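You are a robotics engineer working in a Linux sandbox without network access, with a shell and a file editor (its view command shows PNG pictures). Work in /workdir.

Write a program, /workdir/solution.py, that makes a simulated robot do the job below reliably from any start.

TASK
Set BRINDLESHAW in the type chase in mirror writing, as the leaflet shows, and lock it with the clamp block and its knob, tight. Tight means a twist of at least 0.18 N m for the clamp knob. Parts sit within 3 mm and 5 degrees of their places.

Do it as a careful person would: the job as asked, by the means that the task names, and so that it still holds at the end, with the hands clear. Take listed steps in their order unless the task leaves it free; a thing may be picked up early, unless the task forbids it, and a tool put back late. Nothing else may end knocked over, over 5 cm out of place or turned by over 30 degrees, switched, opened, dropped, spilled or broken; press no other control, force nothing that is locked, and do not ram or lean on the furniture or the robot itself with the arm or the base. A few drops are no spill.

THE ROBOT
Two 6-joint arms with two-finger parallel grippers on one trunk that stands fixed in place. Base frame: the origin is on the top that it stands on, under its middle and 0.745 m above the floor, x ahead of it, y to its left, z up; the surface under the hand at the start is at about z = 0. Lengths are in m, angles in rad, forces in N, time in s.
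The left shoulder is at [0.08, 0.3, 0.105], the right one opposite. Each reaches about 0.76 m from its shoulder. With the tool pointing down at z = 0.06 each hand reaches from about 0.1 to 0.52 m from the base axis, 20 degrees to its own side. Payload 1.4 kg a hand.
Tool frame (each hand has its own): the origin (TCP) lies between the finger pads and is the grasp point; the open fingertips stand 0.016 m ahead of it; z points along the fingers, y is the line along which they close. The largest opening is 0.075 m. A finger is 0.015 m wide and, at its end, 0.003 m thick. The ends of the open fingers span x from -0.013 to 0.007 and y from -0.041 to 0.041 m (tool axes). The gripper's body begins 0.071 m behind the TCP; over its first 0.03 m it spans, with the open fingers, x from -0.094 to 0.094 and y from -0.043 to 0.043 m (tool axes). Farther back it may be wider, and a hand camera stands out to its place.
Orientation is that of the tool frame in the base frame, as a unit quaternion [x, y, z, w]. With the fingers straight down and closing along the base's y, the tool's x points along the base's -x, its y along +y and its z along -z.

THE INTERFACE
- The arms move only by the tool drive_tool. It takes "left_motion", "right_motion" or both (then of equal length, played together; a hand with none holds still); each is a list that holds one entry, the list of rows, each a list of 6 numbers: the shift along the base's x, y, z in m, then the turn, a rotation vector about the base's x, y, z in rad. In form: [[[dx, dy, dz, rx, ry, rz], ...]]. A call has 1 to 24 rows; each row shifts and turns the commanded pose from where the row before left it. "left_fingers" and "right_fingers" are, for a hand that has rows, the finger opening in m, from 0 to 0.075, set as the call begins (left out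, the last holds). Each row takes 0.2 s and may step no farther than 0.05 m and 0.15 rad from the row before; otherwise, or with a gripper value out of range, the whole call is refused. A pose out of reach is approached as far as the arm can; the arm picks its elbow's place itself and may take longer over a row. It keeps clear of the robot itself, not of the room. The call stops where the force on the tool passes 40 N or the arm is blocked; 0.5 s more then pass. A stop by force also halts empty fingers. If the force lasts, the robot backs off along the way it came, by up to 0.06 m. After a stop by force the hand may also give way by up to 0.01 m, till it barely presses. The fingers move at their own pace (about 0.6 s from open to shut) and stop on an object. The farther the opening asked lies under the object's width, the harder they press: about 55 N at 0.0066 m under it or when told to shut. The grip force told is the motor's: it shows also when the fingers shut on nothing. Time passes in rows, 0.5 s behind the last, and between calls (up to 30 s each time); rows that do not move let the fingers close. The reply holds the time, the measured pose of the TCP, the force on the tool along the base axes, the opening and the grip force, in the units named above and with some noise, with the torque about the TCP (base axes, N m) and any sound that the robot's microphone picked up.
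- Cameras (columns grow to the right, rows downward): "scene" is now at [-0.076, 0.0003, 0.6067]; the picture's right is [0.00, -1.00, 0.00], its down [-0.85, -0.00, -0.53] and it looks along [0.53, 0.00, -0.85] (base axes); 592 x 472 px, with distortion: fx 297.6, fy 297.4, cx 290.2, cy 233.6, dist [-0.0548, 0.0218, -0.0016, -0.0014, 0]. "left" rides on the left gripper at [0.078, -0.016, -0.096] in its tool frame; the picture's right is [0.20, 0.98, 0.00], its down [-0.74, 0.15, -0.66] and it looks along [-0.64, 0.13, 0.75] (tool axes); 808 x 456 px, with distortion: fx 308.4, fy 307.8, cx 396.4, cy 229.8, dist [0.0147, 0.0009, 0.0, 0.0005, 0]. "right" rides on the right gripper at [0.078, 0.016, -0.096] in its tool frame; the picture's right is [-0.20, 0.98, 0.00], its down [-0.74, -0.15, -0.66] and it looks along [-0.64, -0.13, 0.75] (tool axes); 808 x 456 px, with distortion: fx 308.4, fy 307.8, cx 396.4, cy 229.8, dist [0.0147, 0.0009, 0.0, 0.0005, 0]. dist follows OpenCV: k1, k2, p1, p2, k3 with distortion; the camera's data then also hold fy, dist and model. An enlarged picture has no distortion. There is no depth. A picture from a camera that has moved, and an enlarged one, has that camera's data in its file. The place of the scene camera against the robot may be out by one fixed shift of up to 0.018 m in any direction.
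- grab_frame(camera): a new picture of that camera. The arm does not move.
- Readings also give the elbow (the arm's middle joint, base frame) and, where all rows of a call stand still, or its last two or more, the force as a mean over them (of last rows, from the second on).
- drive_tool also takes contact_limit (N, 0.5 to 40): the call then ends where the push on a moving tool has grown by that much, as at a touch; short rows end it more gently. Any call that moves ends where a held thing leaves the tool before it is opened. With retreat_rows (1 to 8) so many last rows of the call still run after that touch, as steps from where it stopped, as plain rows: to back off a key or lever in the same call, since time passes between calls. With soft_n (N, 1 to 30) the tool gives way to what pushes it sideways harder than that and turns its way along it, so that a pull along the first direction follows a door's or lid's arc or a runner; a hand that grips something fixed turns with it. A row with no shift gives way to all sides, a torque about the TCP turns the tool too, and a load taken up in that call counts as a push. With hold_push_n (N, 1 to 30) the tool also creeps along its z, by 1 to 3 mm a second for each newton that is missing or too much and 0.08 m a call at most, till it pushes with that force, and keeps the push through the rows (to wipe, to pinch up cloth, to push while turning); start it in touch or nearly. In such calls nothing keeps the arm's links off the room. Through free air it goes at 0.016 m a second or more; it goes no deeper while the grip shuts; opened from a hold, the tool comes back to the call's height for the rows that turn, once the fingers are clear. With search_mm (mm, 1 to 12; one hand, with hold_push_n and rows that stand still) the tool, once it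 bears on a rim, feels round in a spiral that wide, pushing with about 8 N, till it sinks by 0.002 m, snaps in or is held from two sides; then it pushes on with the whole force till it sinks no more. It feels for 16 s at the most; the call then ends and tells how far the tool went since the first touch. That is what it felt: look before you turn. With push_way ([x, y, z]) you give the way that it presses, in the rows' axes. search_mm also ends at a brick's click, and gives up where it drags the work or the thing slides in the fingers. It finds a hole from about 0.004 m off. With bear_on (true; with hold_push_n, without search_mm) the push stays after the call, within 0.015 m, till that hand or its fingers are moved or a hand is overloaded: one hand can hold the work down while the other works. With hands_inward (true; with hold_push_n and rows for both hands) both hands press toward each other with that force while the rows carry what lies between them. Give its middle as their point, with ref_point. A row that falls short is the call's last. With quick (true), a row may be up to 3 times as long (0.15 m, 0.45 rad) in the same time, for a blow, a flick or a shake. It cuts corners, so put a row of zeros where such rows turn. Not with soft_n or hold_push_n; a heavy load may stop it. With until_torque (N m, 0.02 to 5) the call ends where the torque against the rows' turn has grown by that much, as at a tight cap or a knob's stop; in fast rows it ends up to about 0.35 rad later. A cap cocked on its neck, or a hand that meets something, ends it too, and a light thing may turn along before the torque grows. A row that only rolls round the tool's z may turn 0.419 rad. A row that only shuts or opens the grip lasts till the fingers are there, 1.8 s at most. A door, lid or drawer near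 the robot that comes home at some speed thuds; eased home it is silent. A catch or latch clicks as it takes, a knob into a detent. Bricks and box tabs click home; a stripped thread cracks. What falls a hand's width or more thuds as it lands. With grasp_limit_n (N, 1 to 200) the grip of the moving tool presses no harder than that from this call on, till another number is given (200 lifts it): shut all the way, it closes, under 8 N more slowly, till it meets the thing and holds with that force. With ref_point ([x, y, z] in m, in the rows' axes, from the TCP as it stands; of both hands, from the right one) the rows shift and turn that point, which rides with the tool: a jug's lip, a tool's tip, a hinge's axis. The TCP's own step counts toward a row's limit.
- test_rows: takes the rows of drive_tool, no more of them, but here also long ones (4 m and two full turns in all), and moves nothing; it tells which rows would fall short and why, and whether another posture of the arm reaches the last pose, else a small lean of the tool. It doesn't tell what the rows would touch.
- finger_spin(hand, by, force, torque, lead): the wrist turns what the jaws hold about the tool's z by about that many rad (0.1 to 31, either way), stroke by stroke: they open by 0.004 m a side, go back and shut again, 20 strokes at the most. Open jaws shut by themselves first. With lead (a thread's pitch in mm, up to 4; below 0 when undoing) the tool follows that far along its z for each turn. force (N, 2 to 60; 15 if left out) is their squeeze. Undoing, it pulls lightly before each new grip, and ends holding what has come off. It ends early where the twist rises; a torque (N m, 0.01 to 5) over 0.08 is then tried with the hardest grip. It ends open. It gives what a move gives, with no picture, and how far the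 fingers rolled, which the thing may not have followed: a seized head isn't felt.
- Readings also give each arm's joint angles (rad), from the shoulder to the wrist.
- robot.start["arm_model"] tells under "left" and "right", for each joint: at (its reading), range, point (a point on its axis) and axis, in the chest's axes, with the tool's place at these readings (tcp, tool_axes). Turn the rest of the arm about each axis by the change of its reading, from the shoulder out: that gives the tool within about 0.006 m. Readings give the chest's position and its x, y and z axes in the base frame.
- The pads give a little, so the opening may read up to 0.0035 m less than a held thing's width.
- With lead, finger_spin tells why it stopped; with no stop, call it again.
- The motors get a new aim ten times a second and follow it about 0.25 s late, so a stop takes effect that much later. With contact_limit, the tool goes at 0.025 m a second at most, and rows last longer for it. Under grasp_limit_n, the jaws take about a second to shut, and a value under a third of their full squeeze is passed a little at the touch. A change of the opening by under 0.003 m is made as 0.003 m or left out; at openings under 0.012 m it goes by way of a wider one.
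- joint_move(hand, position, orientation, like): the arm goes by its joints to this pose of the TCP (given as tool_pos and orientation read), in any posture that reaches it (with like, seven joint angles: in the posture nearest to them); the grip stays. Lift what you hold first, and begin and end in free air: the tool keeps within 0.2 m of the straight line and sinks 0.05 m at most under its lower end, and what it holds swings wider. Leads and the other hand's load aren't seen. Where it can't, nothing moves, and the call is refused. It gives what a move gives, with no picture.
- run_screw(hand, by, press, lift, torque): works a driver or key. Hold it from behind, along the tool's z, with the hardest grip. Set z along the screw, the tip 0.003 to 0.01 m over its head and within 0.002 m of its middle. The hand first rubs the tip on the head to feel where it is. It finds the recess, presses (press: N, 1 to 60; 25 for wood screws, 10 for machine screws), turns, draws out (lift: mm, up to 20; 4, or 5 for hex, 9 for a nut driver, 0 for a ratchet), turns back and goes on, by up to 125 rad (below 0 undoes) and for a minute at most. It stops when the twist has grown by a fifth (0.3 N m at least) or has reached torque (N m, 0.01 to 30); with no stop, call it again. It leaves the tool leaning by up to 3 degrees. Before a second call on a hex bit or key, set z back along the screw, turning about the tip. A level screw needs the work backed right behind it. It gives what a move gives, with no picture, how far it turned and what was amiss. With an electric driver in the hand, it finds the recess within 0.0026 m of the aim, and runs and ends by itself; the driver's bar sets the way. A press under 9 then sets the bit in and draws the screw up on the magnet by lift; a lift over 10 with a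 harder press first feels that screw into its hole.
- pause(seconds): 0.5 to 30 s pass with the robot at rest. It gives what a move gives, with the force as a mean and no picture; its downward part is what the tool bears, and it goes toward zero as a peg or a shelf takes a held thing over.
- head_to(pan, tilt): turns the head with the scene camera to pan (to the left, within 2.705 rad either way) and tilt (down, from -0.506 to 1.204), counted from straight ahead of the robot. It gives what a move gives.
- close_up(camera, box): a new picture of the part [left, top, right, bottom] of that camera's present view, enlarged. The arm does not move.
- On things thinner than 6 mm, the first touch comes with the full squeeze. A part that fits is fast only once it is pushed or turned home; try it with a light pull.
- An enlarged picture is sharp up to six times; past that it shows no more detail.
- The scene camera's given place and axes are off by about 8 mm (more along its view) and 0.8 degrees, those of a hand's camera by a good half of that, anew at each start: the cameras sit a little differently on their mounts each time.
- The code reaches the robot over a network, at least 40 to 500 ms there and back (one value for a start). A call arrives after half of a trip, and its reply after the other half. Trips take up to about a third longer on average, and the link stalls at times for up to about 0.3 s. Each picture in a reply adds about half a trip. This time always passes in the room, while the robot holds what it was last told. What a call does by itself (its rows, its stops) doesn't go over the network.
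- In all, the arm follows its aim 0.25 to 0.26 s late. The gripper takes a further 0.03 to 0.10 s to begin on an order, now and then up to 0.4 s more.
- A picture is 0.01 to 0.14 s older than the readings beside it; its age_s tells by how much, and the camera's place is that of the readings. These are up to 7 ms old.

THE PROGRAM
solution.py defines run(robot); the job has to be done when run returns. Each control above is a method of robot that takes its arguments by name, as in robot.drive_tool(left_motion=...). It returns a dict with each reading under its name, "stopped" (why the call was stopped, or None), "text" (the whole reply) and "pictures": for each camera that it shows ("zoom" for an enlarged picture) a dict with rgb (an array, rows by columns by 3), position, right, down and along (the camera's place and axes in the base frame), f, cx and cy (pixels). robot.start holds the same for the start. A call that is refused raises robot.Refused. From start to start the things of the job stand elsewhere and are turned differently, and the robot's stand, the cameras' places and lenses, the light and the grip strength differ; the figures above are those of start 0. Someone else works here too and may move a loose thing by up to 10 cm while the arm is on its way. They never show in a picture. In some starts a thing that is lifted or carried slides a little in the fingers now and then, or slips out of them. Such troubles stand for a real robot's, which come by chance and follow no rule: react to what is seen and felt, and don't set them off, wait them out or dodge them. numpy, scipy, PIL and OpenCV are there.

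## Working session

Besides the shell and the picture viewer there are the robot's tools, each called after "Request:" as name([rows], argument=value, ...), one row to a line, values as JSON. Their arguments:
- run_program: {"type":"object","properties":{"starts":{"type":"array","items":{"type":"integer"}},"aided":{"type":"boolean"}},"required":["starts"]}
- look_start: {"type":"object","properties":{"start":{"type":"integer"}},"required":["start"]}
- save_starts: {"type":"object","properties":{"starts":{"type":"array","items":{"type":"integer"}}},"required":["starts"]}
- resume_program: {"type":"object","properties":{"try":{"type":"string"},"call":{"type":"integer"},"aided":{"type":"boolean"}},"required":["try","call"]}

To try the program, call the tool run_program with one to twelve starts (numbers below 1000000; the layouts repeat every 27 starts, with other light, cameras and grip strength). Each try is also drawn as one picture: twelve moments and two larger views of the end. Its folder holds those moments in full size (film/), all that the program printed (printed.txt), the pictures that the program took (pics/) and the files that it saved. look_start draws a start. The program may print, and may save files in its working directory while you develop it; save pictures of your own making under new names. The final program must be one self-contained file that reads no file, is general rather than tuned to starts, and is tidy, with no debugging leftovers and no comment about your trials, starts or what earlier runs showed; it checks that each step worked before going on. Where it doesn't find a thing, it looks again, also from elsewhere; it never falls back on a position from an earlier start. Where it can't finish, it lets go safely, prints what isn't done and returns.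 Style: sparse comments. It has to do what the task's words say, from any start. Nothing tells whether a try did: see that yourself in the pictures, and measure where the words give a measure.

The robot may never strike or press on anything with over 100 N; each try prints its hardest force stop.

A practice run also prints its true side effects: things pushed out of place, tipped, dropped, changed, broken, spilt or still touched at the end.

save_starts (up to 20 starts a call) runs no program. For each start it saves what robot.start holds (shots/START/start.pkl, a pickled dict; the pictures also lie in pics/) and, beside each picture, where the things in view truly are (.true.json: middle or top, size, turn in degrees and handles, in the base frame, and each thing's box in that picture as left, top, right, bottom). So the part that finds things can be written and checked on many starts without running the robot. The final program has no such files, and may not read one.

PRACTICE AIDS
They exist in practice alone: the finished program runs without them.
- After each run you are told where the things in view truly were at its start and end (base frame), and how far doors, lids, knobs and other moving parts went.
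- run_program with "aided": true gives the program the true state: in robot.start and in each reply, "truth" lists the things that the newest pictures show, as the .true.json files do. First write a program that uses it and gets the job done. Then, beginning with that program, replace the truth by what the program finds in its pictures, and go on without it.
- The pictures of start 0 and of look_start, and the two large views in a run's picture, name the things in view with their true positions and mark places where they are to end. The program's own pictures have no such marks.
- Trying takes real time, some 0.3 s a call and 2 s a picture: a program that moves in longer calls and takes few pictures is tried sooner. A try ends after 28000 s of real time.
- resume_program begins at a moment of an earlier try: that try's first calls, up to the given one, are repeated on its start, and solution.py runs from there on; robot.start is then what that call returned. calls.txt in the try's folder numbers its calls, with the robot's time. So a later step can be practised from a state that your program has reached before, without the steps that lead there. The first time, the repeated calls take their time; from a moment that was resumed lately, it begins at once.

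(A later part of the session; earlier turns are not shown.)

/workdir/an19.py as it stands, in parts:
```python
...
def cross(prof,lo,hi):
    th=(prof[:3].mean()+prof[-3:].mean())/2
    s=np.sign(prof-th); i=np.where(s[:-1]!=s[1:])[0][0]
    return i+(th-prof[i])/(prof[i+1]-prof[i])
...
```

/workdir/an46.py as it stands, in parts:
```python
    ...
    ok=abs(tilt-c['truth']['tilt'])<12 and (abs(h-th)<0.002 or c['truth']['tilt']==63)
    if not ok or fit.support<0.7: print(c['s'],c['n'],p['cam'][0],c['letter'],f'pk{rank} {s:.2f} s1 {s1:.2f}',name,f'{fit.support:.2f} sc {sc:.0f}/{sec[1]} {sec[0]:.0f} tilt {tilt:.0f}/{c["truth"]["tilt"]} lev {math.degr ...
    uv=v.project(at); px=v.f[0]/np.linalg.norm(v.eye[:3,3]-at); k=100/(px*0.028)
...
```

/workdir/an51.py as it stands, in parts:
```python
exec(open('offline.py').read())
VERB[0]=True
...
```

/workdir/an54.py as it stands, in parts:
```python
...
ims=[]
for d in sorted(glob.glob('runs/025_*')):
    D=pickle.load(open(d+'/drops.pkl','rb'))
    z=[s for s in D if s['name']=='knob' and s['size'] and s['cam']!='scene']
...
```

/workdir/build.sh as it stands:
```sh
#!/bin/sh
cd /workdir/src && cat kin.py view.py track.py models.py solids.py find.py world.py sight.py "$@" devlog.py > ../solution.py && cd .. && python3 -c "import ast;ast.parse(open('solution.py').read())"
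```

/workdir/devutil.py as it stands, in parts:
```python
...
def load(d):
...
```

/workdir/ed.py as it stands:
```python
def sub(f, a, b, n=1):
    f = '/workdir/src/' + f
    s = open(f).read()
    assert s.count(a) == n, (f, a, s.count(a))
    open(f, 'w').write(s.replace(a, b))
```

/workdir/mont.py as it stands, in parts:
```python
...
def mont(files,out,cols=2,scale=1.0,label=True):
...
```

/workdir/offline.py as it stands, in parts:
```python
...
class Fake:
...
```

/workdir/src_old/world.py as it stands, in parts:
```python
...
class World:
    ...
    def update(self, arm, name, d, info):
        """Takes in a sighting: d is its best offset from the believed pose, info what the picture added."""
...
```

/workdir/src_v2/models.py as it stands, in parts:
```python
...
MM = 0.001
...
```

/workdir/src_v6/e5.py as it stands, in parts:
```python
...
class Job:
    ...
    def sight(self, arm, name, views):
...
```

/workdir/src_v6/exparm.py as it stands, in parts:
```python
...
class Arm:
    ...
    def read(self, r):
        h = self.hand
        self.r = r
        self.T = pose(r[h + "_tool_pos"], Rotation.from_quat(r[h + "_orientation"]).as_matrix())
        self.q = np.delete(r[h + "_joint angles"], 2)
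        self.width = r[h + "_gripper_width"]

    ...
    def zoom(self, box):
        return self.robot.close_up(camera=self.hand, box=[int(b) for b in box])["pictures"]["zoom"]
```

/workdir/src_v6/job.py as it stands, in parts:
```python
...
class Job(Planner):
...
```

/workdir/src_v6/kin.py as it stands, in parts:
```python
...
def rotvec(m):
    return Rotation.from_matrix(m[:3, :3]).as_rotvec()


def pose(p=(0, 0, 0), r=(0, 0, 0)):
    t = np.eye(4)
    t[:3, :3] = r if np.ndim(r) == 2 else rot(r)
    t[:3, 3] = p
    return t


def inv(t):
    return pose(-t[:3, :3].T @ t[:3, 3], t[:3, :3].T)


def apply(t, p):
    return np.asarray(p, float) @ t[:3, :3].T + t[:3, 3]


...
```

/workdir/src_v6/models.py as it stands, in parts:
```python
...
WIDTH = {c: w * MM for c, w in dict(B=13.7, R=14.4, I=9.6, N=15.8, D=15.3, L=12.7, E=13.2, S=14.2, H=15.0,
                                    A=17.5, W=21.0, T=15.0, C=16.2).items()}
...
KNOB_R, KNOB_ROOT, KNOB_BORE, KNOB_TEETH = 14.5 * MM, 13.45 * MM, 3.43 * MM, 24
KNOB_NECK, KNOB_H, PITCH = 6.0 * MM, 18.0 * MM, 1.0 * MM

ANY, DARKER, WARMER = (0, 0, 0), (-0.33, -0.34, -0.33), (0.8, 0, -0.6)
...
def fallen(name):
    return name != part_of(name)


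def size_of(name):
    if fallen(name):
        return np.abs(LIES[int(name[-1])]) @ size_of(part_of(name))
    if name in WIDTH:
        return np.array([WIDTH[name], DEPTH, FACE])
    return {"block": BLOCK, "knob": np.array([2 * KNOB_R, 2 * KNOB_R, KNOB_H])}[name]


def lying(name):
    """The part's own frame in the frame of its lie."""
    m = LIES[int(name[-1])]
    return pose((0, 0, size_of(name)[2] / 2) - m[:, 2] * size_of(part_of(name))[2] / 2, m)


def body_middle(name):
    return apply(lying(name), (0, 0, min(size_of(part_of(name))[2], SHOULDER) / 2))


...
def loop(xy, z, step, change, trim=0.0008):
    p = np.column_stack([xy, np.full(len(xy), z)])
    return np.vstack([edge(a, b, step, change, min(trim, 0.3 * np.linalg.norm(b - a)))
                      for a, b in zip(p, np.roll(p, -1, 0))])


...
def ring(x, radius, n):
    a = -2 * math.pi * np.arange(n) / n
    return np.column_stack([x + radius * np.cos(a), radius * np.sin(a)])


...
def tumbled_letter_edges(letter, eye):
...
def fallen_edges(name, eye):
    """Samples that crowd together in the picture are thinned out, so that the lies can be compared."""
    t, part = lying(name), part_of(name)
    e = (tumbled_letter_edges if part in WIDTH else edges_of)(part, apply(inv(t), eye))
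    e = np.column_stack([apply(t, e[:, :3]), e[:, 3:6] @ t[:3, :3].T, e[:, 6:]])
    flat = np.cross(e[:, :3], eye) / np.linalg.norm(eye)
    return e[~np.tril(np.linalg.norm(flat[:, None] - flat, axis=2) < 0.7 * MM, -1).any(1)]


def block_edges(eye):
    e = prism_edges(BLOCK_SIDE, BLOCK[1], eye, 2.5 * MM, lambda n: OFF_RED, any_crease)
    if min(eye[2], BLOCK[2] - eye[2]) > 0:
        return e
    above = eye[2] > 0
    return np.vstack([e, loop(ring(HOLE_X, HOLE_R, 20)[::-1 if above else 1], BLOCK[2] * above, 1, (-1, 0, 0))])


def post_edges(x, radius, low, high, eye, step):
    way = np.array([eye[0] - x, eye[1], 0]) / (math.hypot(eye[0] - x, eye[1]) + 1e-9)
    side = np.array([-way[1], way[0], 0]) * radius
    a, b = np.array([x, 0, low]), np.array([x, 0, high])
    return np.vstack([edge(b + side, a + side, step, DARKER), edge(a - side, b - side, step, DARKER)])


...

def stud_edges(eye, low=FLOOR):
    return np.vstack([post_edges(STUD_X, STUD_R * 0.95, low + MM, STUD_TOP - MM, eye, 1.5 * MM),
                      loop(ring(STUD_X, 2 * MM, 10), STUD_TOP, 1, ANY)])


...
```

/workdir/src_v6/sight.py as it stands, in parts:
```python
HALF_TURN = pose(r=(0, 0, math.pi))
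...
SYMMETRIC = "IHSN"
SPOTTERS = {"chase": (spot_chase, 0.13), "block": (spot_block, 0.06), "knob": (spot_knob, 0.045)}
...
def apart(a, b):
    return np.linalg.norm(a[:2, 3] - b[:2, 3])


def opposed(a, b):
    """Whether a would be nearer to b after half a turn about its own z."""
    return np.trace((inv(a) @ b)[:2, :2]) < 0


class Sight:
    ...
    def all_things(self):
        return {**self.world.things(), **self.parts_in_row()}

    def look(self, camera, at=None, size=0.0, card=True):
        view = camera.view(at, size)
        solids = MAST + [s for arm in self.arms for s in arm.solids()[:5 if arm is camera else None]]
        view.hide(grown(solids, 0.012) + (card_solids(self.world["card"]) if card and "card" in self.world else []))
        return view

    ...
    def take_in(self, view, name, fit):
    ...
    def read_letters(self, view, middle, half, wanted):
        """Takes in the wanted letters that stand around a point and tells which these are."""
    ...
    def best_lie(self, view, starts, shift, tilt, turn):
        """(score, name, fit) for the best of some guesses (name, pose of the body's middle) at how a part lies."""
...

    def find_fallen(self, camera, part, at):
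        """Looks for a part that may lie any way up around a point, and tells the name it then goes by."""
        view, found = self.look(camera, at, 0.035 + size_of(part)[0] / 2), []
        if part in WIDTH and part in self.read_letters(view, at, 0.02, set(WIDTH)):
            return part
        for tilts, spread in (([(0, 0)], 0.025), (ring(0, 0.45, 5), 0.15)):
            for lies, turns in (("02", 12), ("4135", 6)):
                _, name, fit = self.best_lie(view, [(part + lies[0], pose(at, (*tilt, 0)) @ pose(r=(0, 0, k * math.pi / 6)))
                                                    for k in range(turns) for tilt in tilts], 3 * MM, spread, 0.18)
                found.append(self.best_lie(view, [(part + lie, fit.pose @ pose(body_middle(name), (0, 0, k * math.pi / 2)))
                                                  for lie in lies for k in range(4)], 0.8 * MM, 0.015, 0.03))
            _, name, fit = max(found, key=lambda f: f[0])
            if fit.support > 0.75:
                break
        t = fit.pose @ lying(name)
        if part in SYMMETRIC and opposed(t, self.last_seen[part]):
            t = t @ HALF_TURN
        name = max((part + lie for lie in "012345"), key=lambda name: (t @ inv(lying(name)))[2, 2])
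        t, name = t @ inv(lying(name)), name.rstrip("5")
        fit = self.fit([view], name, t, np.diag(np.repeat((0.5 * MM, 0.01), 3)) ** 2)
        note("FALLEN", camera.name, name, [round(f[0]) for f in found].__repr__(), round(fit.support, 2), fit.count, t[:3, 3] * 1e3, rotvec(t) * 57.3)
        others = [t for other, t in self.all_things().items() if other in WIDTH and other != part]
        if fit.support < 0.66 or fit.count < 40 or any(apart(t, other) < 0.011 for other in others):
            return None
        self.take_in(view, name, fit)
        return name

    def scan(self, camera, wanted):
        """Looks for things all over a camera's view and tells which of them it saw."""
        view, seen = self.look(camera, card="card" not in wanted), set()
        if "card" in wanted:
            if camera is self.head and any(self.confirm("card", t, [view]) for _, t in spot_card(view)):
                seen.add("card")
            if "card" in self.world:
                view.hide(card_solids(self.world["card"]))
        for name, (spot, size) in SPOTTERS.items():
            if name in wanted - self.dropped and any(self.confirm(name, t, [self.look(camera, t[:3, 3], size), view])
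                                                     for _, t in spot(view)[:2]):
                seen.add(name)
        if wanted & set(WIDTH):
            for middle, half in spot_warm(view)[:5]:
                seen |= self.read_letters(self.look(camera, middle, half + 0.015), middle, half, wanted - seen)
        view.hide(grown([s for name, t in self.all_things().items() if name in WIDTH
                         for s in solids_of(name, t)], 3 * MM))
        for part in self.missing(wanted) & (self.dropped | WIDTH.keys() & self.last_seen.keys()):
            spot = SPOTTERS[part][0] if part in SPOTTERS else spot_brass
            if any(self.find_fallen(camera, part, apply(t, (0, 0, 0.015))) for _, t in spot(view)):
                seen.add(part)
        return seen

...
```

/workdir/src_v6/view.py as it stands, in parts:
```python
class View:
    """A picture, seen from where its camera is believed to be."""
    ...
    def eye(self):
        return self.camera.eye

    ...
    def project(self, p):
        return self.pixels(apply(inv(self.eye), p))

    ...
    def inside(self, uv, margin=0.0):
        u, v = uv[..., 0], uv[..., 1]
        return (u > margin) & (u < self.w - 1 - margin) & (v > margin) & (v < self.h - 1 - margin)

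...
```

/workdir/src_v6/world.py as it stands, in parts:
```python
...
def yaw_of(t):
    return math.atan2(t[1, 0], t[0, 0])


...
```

View /workdir/v/a.png

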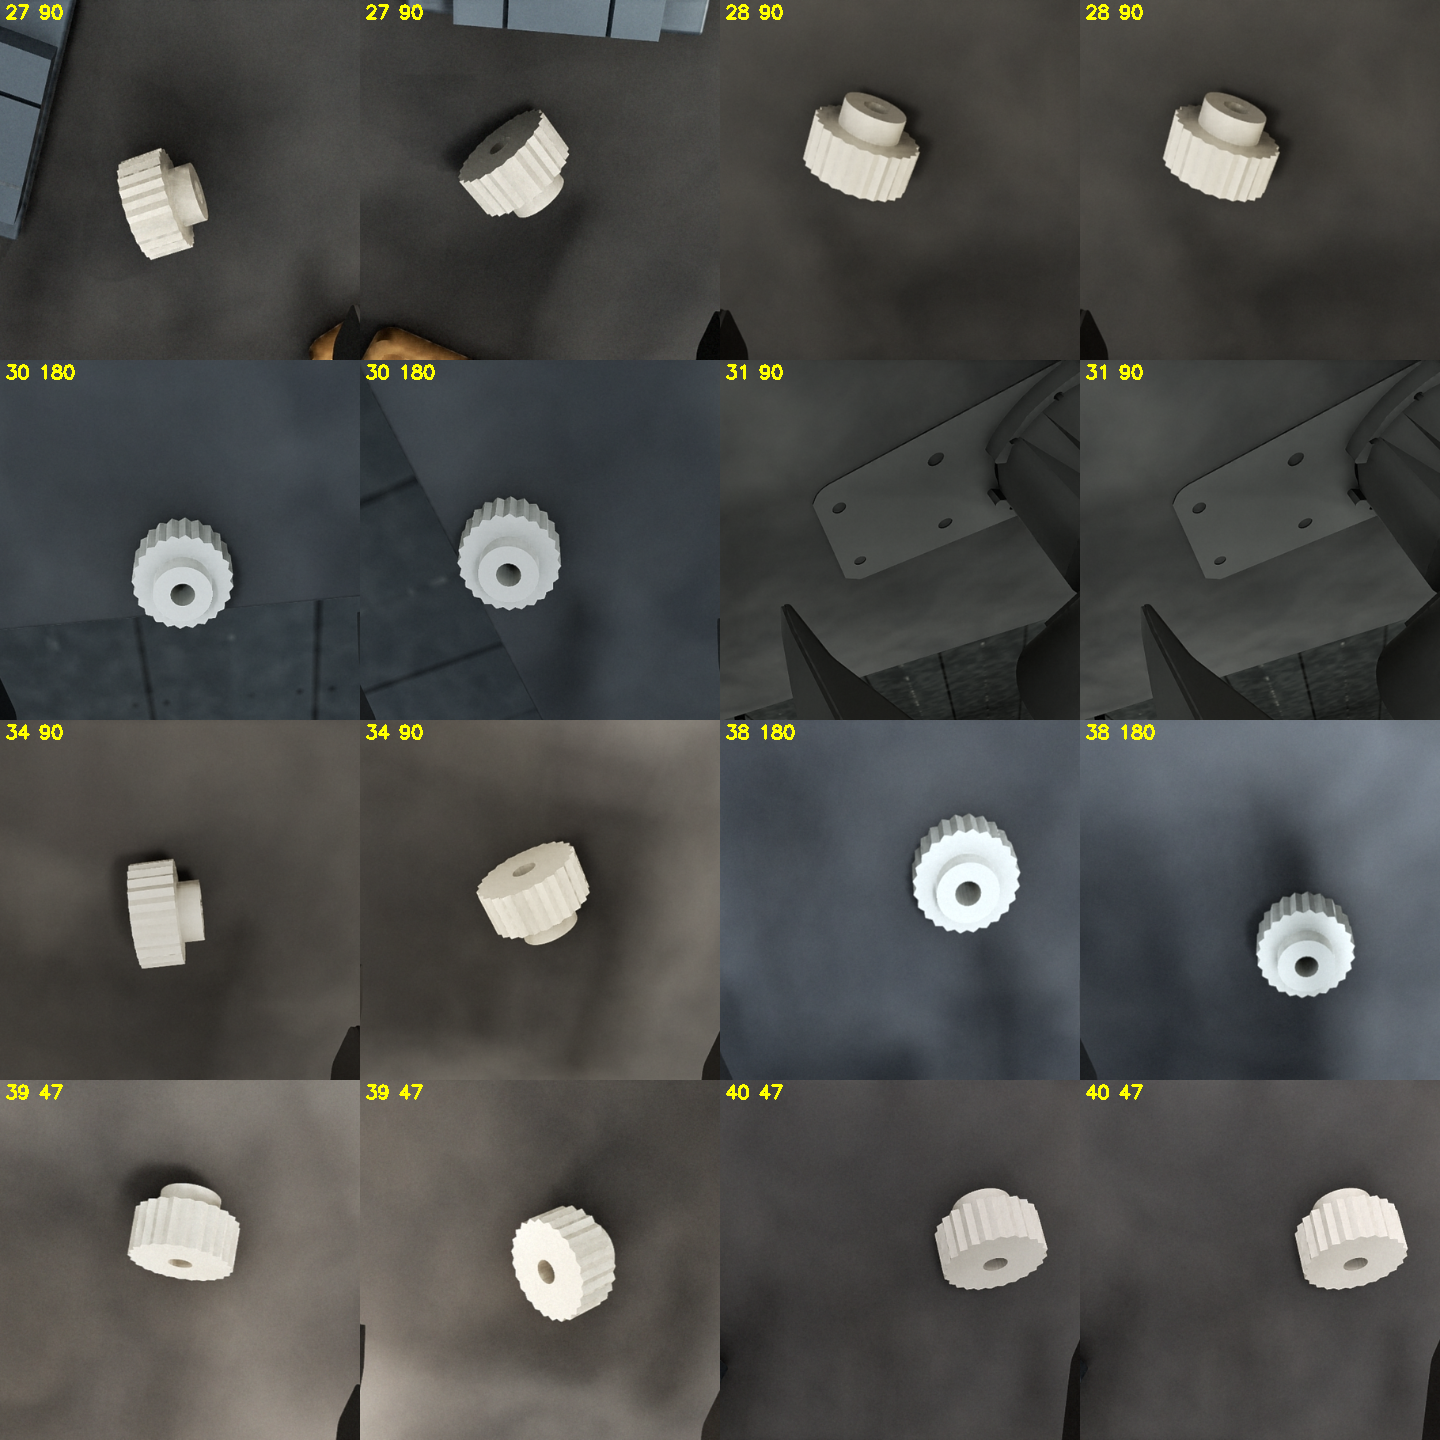

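```bash
cd /workdir; cat ed.py; python3 - <<'E'
from ed import sub
sub('models.py','''KNOB_NECK, KNOB_H, PITCH = 6.0 * MM, 18.0 * MM, 1.0 * MM
''','''KNOB_NECK, NECK_R, KNOB_H, PITCH = 6.0 * MM, 8.5 * MM, 18.0 * MM, 1.0 * MM
KNOB_PROP = math.atan2(KNOB_NECK, KNOB_R - NECK_R)
''')
sub('models.py','''    e = (tumbled_letter_edges if part in WIDTH else edges_of)(part, apply(inv(t), eye))
''','''    own = apply(inv(t), eye)
    e = tumbled_letter_edges(part, own) if part in WIDTH else block_edges(own) if part == "block" else tumbled_knob_edges(own)
''')
sub('models.py','''def stud_edges(''','''def tumbled_knob_edges(eye):
    """The joint outline of the wheel and the neck, and the bore."""
    drums, out = ((KNOB_R - 0.3 * MM, KNOB_NECK, KNOB_H), (NECK_R, 0, KNOB_NECK)), []
    for (radius, low, high), (other, *levels) in zip(drums, drums[::-1]):
        e = [post_edges(0, radius, low, high, eye, 1.5 * MM)]
        for z, up in ((low, -1), (high, 1)):
            shown = up * (eye[2] - z) > 0
            rim = loop(ring(0, radius, 40)[::up if shown else -up], z, 1, DARKER)
            e.append(rim[(rim[:, :2] @ eye[:2] > radius ** 2) != shown])
        e = np.vstack(e)
        rays = (eye - e[:, :3]) / (eye[2] - e[:, 2:3] + 1e-9)
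        cuts = e[:, :2] + rays[:, :2] * (np.linspace(*levels, 12)[:, None, None] - e[:, 2:3])
        out.append(e[(np.linalg.norm(cuts, axis=2) > other).all(0)])
    if abs(eye[2]) > 0.3 * np.linalg.norm(eye):
        out.append(loop(ring(0, KNOB_BORE, 16)[::-1 if eye[2] > 0 else 1], KNOB_H * (eye[2] > 0), 1, DARKER))
    return np.vstack(out)


def stud_edges(''')
s=open('src/sight.py').read()
a=s.index('    def find_fallen('); b=s.index('    def scan(')
s=s[:a]+'''    def box_lie(self, view, part, at):
        """The name and the pose in which a letter or the block best fits a view."""
        found = []
        for tilts, spread in (([(0, 0)], 0.025), (ring(0, 0.45, 5), 0.15)):
            for lies, turns in (("02", 12), ("4135", 6)):
                _, name, fit = self.best_lie(view, [(part + lies[0], pose(at, (*tilt, 0)) @ pose(r=(0, 0, k * math.pi / 6)))
                                                    for k in range(turns) for tilt in tilts], 3 * MM, spread, 0.18)
                found.append(self.best_lie(view, [(part + lie, fit.pose @ pose(body_middle(name), (0, 0, k * math.pi / 2)))
                                                  for lie in lies for k in range(4)], 0.8 * MM, 0.015, 0.03))
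            _, name, fit = max(found, key=lambda f: f[0])
            if fit.support > 0.75:
                break
        t = fit.pose @ lying(name)
        if part in SYMMETRIC and opposed(t, self.last_seen[part]):
            t = t @ HALF_TURN
        name = max((part + lie for lie in "012345"), key=lambda name: (t @ inv(lying(name)))[2, 2])
        return name, t @ inv(lying(name))

    def knob_lie(self, view, at):
        """The knob may stand either way up, lie on its rim, or be propped on rim and neck."""
        starts = [("knob1", pose(at, (0, 0, k * math.pi / 6)) @ pose(r=(0, -tilt, 0))) for k in range(12) for tilt in (0, KNOB_PROP)]
        kept = pose(at, (0, 0, yaw_of(self.world["knob4"]) if "knob4" in self.world else 0))
        _, name, fit = self.best_lie(view, [*starts, ("knob4", kept), ("knob5", kept)], 3 * MM, 0.03, 0.18)
        return name, fit.pose

    def find_fallen(self, camera, part, at):
        """Looks for a part that may lie any way up around a point, and tells the name it then goes by."""
        view = self.look(camera, at, 0.035 + size_of(part)[0] / 2)
        if part in WIDTH and part in self.read_letters(view, at, 0.02, set(WIDTH)):
            return part
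        name, t = self.knob_lie(view, at) if part == "knob" else self.box_lie(view, part, at)
        name = name.rstrip("5")
        fit = self.fit([view], name, t, np.diag([0.5 * MM] * 3 + [0.01, 0.01, 0.08 if name == "knob" else 0.01]) ** 2)
        note("FALLEN", camera.name, name, round(fit.support, 2), fit.count, t[:3, 3] * 1e3, rotvec(t) * 57.3)
        others = [t for other, t in self.all_things().items() if other in WIDTH and other != part]
        if fit.support < 0.66 or fit.count < 40 or any(apart(t, other) < 0.011 for other in others):
            return None
        self.take_in(view, name, fit)
        return name

'''+s[b:]
open('src/sight.py','w').write(s)
E
cat > an55.py <<'E'
exec(open('offline.py').read())
from mont import mont
part=sys.argv[1]
ims=[]
class C:
    def __init__(s,name,eye): s.name,s.eye=name,eye
    def errors(s,p):
        axes=s.eye[:3,:3].T
        return {("head","mount"):(np.vstack([axes,np.cross(axes,p-s.eye[:3,3])]),np.vstack([0*axes,axes]))}
def mk(s):
    v=View(s['pic'],C(s['cam'],s['eye'])); v.hidden=np.float32(s['hidden']); return v
for d in sorted(glob.glob('runs/025_*')):
    D=[s for s in pickle.load(open(d+'/drops.pkl','rb')) if s['name']==part]
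    for a,b in zip(D[::2],D[1::2]):
        j=Job(Fake()); j.last_seen[part]=a['held']; whole,zoom=mk(a),mk(b); tc=np.array(a['truth']['centre'])
        pk=SPOTTERS[part][0](whole); t0=time.time()
        near=[(k,s,t) for k,(s,t) in enumerate(pk) if np.linalg.norm(t[:2,3]-tc[:2])<0.04]
        if not near:
            print(d[-2:],a['cam'],'no peak',len(pk),'in view',whole.inside(whole.project(tc))); at=tc+0; continue
        at=apply(near[0][2],(0,0,0.015))
        j.look=lambda *a,**k: zoom
        last={}
        def show(name,views,model,t): last.update(name=name,model=model,t=t)
        scores=[]
        bl=j.best_lie
        def wrap(view,starts,*a):
            r=[bl(view,[s],*a) for s in starts]; scores.append(sorted(r,key=lambda f:-f[0])); return scores[-1][0]
        j.best_lie=wrap
        msg=[]
        def note(*a): msg.append(a)
        name=j.find_fallen(zoom.camera,part,at)
        t=last['t']; own=t@lying(last['name']) if fallen(last['name']) else t
        tilt=math.degrees(math.acos(np.clip(own[2,2],-1,1))); ok=name and abs(tilt-a['truth']['tilt'])<12
        allf=sorted([f for r in scores for f in r],key=lambda f:-f[0])
        sec=next((f for f in allf if (f[2].pose@lying(f[1]))[:3,2]@own[:3,2]<0.85 or part=='block' and (f[2].pose@lying(f[1]))[:3,0]@own[:3,0]<0.8),None)
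        F=[m for m in msg if m[0]=='FALLEN'][0]
        print(d[-2:],a['cam'],f'pk{near[0][0]} {near[0][1]:.2f}',name,F[3],F[4],f'sc {allf[0][0]:.0f}/{sec[1]} {sec[0]:.0f} tilt {tilt:.0f}/{a["truth"]["tilt"]}','ASKEW' if any(m[0]=='ASKEW' for m in msg) else '', name and (apply(j.world[name],size_of(name)*(0,0,.5))-tc)*1e3,'' if ok else 'BAD',f'{time.time()-t0:.1f}s')
        v=zoom; uv=v.project(at); px=v.f[0]/np.linalg.norm(v.eye[:3,3]-at); k=120/(px*(0.028 if part=='knob' else 0.045))
        M=np.array([[k,0,120-uv[0]*k],[0,k,120-uv[1]*k]]); im=cv2.warpAffine(np.ascontiguousarray(b['pic']['rgb'][:,:,::-1]),M,(240,240),flags=cv2.INTER_CUBIC)
        e=last['model'](apply(inv(t),v.eye[:3,3]))
        for u in v.project(apply(t,e[:,:3]))*k+M[:,2]: cv2.circle(im,tuple(np.round(u*8).astype(int).tolist()),8,(0,255,0) if ok else (0,0,255),-1,cv2.LINE_AA,3)
        cv2.putText(im,f"{d[-2:]} {a['cam']} {name}",(1,10),0,0.4,(0,255,255),1); ims.append(im)
mont(ims,f'v/{part}.png',7)
E
export OMP_NUM_THREADS=1; python3 an55.py knob > o0.txt 2>&1 & python3 an55.py block > o1.txt 2>&1; wait; cat o0.txt o1.txt
```

```text
def sub(f, a, b, n=1):
    f = '/workdir/src/' + f
    s = open(f).read()
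    assert s.count(a) == n, (f, a, s.count(a))
    open(f, 'w').write(s.replace(a, b))
27 left pk0 0.92 knob1 0.83 61 sc 20/knob1 2 tilt 90/90  [-6.865  0.038  1.501]  1.4s
27 left pk0 0.78 knob1 0.83 73 sc 24/knob1 4 tilt 90/90  [-7.456  2.192  1.5  ]  1.3s
27 left pk0 0.78 knob1 0.84 73 sc 25/knob1 4 tilt 91/90  [-7.678  2.071  1.5  ]  1.3s
27 scene pk0 0.81 knob1 0.83 75 sc 25/knob1 -3 tilt 90/90  [-9.128  1.161  1.495]  1.0s
28 right pk0 0.95 knob1 0.8 62 sc 19/knob1 -2 tilt 89/90  [17.414 -1.298  1.5  ]  1.3s
28 right pk0 0.95 knob1 0.8 62 sc 19/knob1 1 tilt 89/90  [17.601 -1.452  1.499]  1.2s
28 right pk0 0.88 knob1 0.87 58 sc 21/knob1 1 tilt 89/90  [17.884 -2.07   1.5  ]  1.2s
28 scene pk0 0.90 knob1 0.93 61 sc 26/knob1 3 tilt 90/90  [12.687  1.977  1.498]  0.8s
30 right pk0 0.98 knob4 0.73 56 sc 15/knob5 2 tilt 180/180  [-12.596   0.291   0.   ]  1.2s
30 right pk0 0.97 knob4 0.74 54 sc 13/knob5 1 tilt 179/180  [-11.064  -4.407   0.001]  1.1s
30 right pk0 0.93 knob4 0.72 54 sc 13/knob5 1 tilt 179/180  [-7.953  4.789  0.   ]  1.2s
30 scene pk0 0.97 knob4 0.8 56 sc 17/knob5 5 tilt 179/180  [ 0.904 -6.052 -0.009]  0.9s
31 right no peak 0 in view False
31 right no peak 0 in view False
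31 right no peak 0 in view False
31 scene pk0 0.99 knob1 0.9 74 sc 30/knob1 16 tilt 90/90  [ 4.606 -0.439  1.497]  0.8s
34 left pk0 0.86 knob1 0.88 60 sc 23/knob1 5 tilt 90/90  [-2.144 -4.127  1.5  ]  1.3s
34 left pk0 0.94 knob1 0.88 75 sc 29/knob1 6 tilt 91/90  [-2.663 -2.012  1.499]  1.2s
34 left pk0 0.94 knob1 0.88 75 sc 28/knob1 2 tilt 91/90  [-2.81  -1.822  1.499]  1.2s
34 scene pk0 0.94 knob1 0.92 77 sc 32/knob1 3 tilt 91/90  [-6.195 -7.215  1.49 ]  0.9s
38 right pk0 0.94 knob4 0.71 55 sc 13/knob5 -0 tilt 179/180  [18.417 -0.54  -0.001]  1.3s
38 right pk0 0.92 knob4 0.72 68 sc 16/knob5 2 tilt 179/180  [23.432  2.861 -0.001]  1.2s
38 right pk0 0.92 knob4 0.72 68 sc 16/knob5 2 tilt 179/180  [23.427  2.964 -0.001]  1.2s
38 scene pk0 1.00 knob4 0.95 75 sc 34/knob1 16 tilt 178/180  [41.565 -6.459 -0.   ]  0.8s
39 left pk0 0.95 knob1 0.87 74 sc 23/knob1 13 tilt 48/47 ASKEW [-7.39  5.23  0.69]  1.2s
39 left pk0 0.94 knob1 0.83 74 sc 19/knob1 -1 tilt 48/47 ASKEW [-5.935  5.293  0.214]  1.2s
39 left pk0 0.98 knob1 0.85 76 sc 22/knob1 3 tilt 48/47 ASKEW [-8.756  3.635  0.199]  1.2s
39 scene pk0 0.95 knob1 0.93 62 sc 26/knob1 5 tilt 47/47 ASKEW [-4.149  3.388 -5.72 ]  0.9s
40 left pk0 0.96 knob1 0.86 77 sc 23/knob1 2 tilt 48/47 ASKEW [ 21.33  -12.432   1.925]  1.2s
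40 left pk0 0.96 knob1 0.86 77 sc 23/knob1 2 tilt 48/47 ASKEW [ 21.412 -12.426   1.992]  1.2s
40 left pk0 0.96 knob1 0.87 77 sc 23/knob1 -1 tilt 48/47 ASKEW [ 21.497 -12.433   2.018]  1.3s
40 scene pk0 0.97 knob1 0.92 70 sc 24/knob1 9 tilt 48/47 ASKEW [ 26.007 -10.376 -11.803]  1.2s
27 right pk0 0.94 block4 0.86 134 sc 48/block3 32 tilt 180/180  [-6.288 -0.968 -0.649]  2.9s
27 right pk0 0.97 block4 0.92 133 sc 55/block1 25 tilt 179/180  [-7.023 -3.384 -0.652]  2.1s
27 right pk0 0.97 block4 0.93 137 sc 58/block5 46 tilt 178/180  [-8.956  1.983 -0.653]  2.3s
27 scene pk0 0.94 block4 0.93 104 sc 45/block5 37 tilt 179/180  [-5.68  -5.729 -0.645]  1.3s
28 left pk0 0.96 block3 0.78 139 sc 38/block5 34 tilt 90/90  [12.995 -3.684 -0.497]  2.0s
28 left pk0 0.97 block3 0.81 141 sc 44/block1 26 tilt 90/90  [14.638 -3.273 -0.497]  2.1s
28 left pk0 0.97 block3 0.82 141 sc 45/block1 27 tilt 91/90  [14.659 -3.303 -0.497]  2.1s
28 scene pk0 0.80 block3 0.8 112 sc 34/block1 27 tilt 90/90  [-5.547 11.854 -0.501]  7.1s
30 right pk0 0.93 block1 0.89 125 sc 49/block3 41 tilt 90/90  [-6.827 -3.281 -0.494]  2.2s
30 right pk0 0.98 block1 0.92 134 sc 56/block3 39 tilt 91/90  [-7.619 -1.285 -0.5  ]  2.4s
30 right pk0 0.98 block1 0.92 134 sc 56/block3 39 tilt 91/90  [-7.666 -1.268 -0.5  ]  2.4s
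30 scene pk0 0.99 block1 0.83 134 sc 44/block3 36 tilt 90/90  [-8.334  0.841 -0.501]  2.0s
31 left pk0 0.89 block3 0.87 87 sc 32/block1 32 tilt 90/90  [-1.16  10.948 -0.499]  2.5s
31 left pk0 0.97 block3 0.93 117 sc 50/block1 35 tilt 89/90  [-3.443  6.381 -0.502]  2.3s
31 left pk0 0.97 block3 0.93 117 sc 50/block1 35 tilt 89/90  [-3.451  6.456 -0.502]  2.3s
31 scene pk0 0.94 block3 0.89 131 sc 51/block5 27 tilt 89/90  [-6.726 -4.26  -0.503]  1.3s
34 left pk0 0.87 block4 0.96 104 sc 48/block5 48 tilt 180/180  [ 0.212 -0.861 -0.649]  2.2s
34 left pk0 0.87 block 0.98 100 sc 48/block4 48 tilt 0/180  [-0.205 -2.317 -0.649] BAD 9.8s
34 left pk0 0.88 block 0.98 100 sc 48/block4 48 tilt 0/180  [-0.299 -2.085 -0.649] BAD 2.3s
34 scene pk0 0.99 block4 0.89 144 sc 56/block5 38 tilt 180/180  [ 0.596 -3.258 -0.65 ]  1.6s
38 right pk0 0.90 block4 0.68 130 sc 27/block1 23 tilt 179/180  [12.025 12.61  -0.65 ]  9.5s
38 right pk0 0.90 block4 0.68 130 sc 27/block1 24 tilt 179/180  [11.947 12.596 -0.65 ]  9.4s
38 right pk0 0.90 block4 0.69 139 sc 27/block1 24 tilt 180/180  [10.821 13.371 -0.65 ]  9.8s
38 scene pk0 0.96 block4 0.91 133 sc 54/block5 45 tilt 179/180  [15.682 15.967 -0.65 ]  1.7s
39 left pk0 0.95 block4 0.83 146 sc 43/block5 33 tilt 158/157 ASKEW [-11.723   6.149  -0.667]  9.5s
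39 left pk0 0.95 block4 0.83 146 sc 44/block5 30 tilt 158/157 ASKEW [-11.83    6.193  -0.735]  9.2s
39 left pk0 0.95 block 0.74 136 sc 26/block4 23 tilt 28/157 ASKEW [-11.483   2.189   6.962] BAD 10.1s
39 scene pk0 0.98 block4 0.82 146 sc 41/block5 36 tilt 157/157 ASKEW [-14.572   3.714   2.751]  6.4s
40 left pk0 0.98 block1 0.85 128 sc 45/block3 29 tilt 90/90  [23.267 -8.112 -0.499]  2.0s
40 left pk0 0.98 block1 0.85 128 sc 45/block3 30 tilt 90/90  [23.143 -8.074 -0.499]  2.0s
40 left pk0 0.99 block1 0.94 118 sc 52/block3 36 tilt 91/90  [21.584 -8.901 -0.5  ]  2.0s
40 scene pk0 0.98 block1 0.92 130 sc 54/block3 30 tilt 91/90  [15.498 -4.4   -0.501]  1.3s
```

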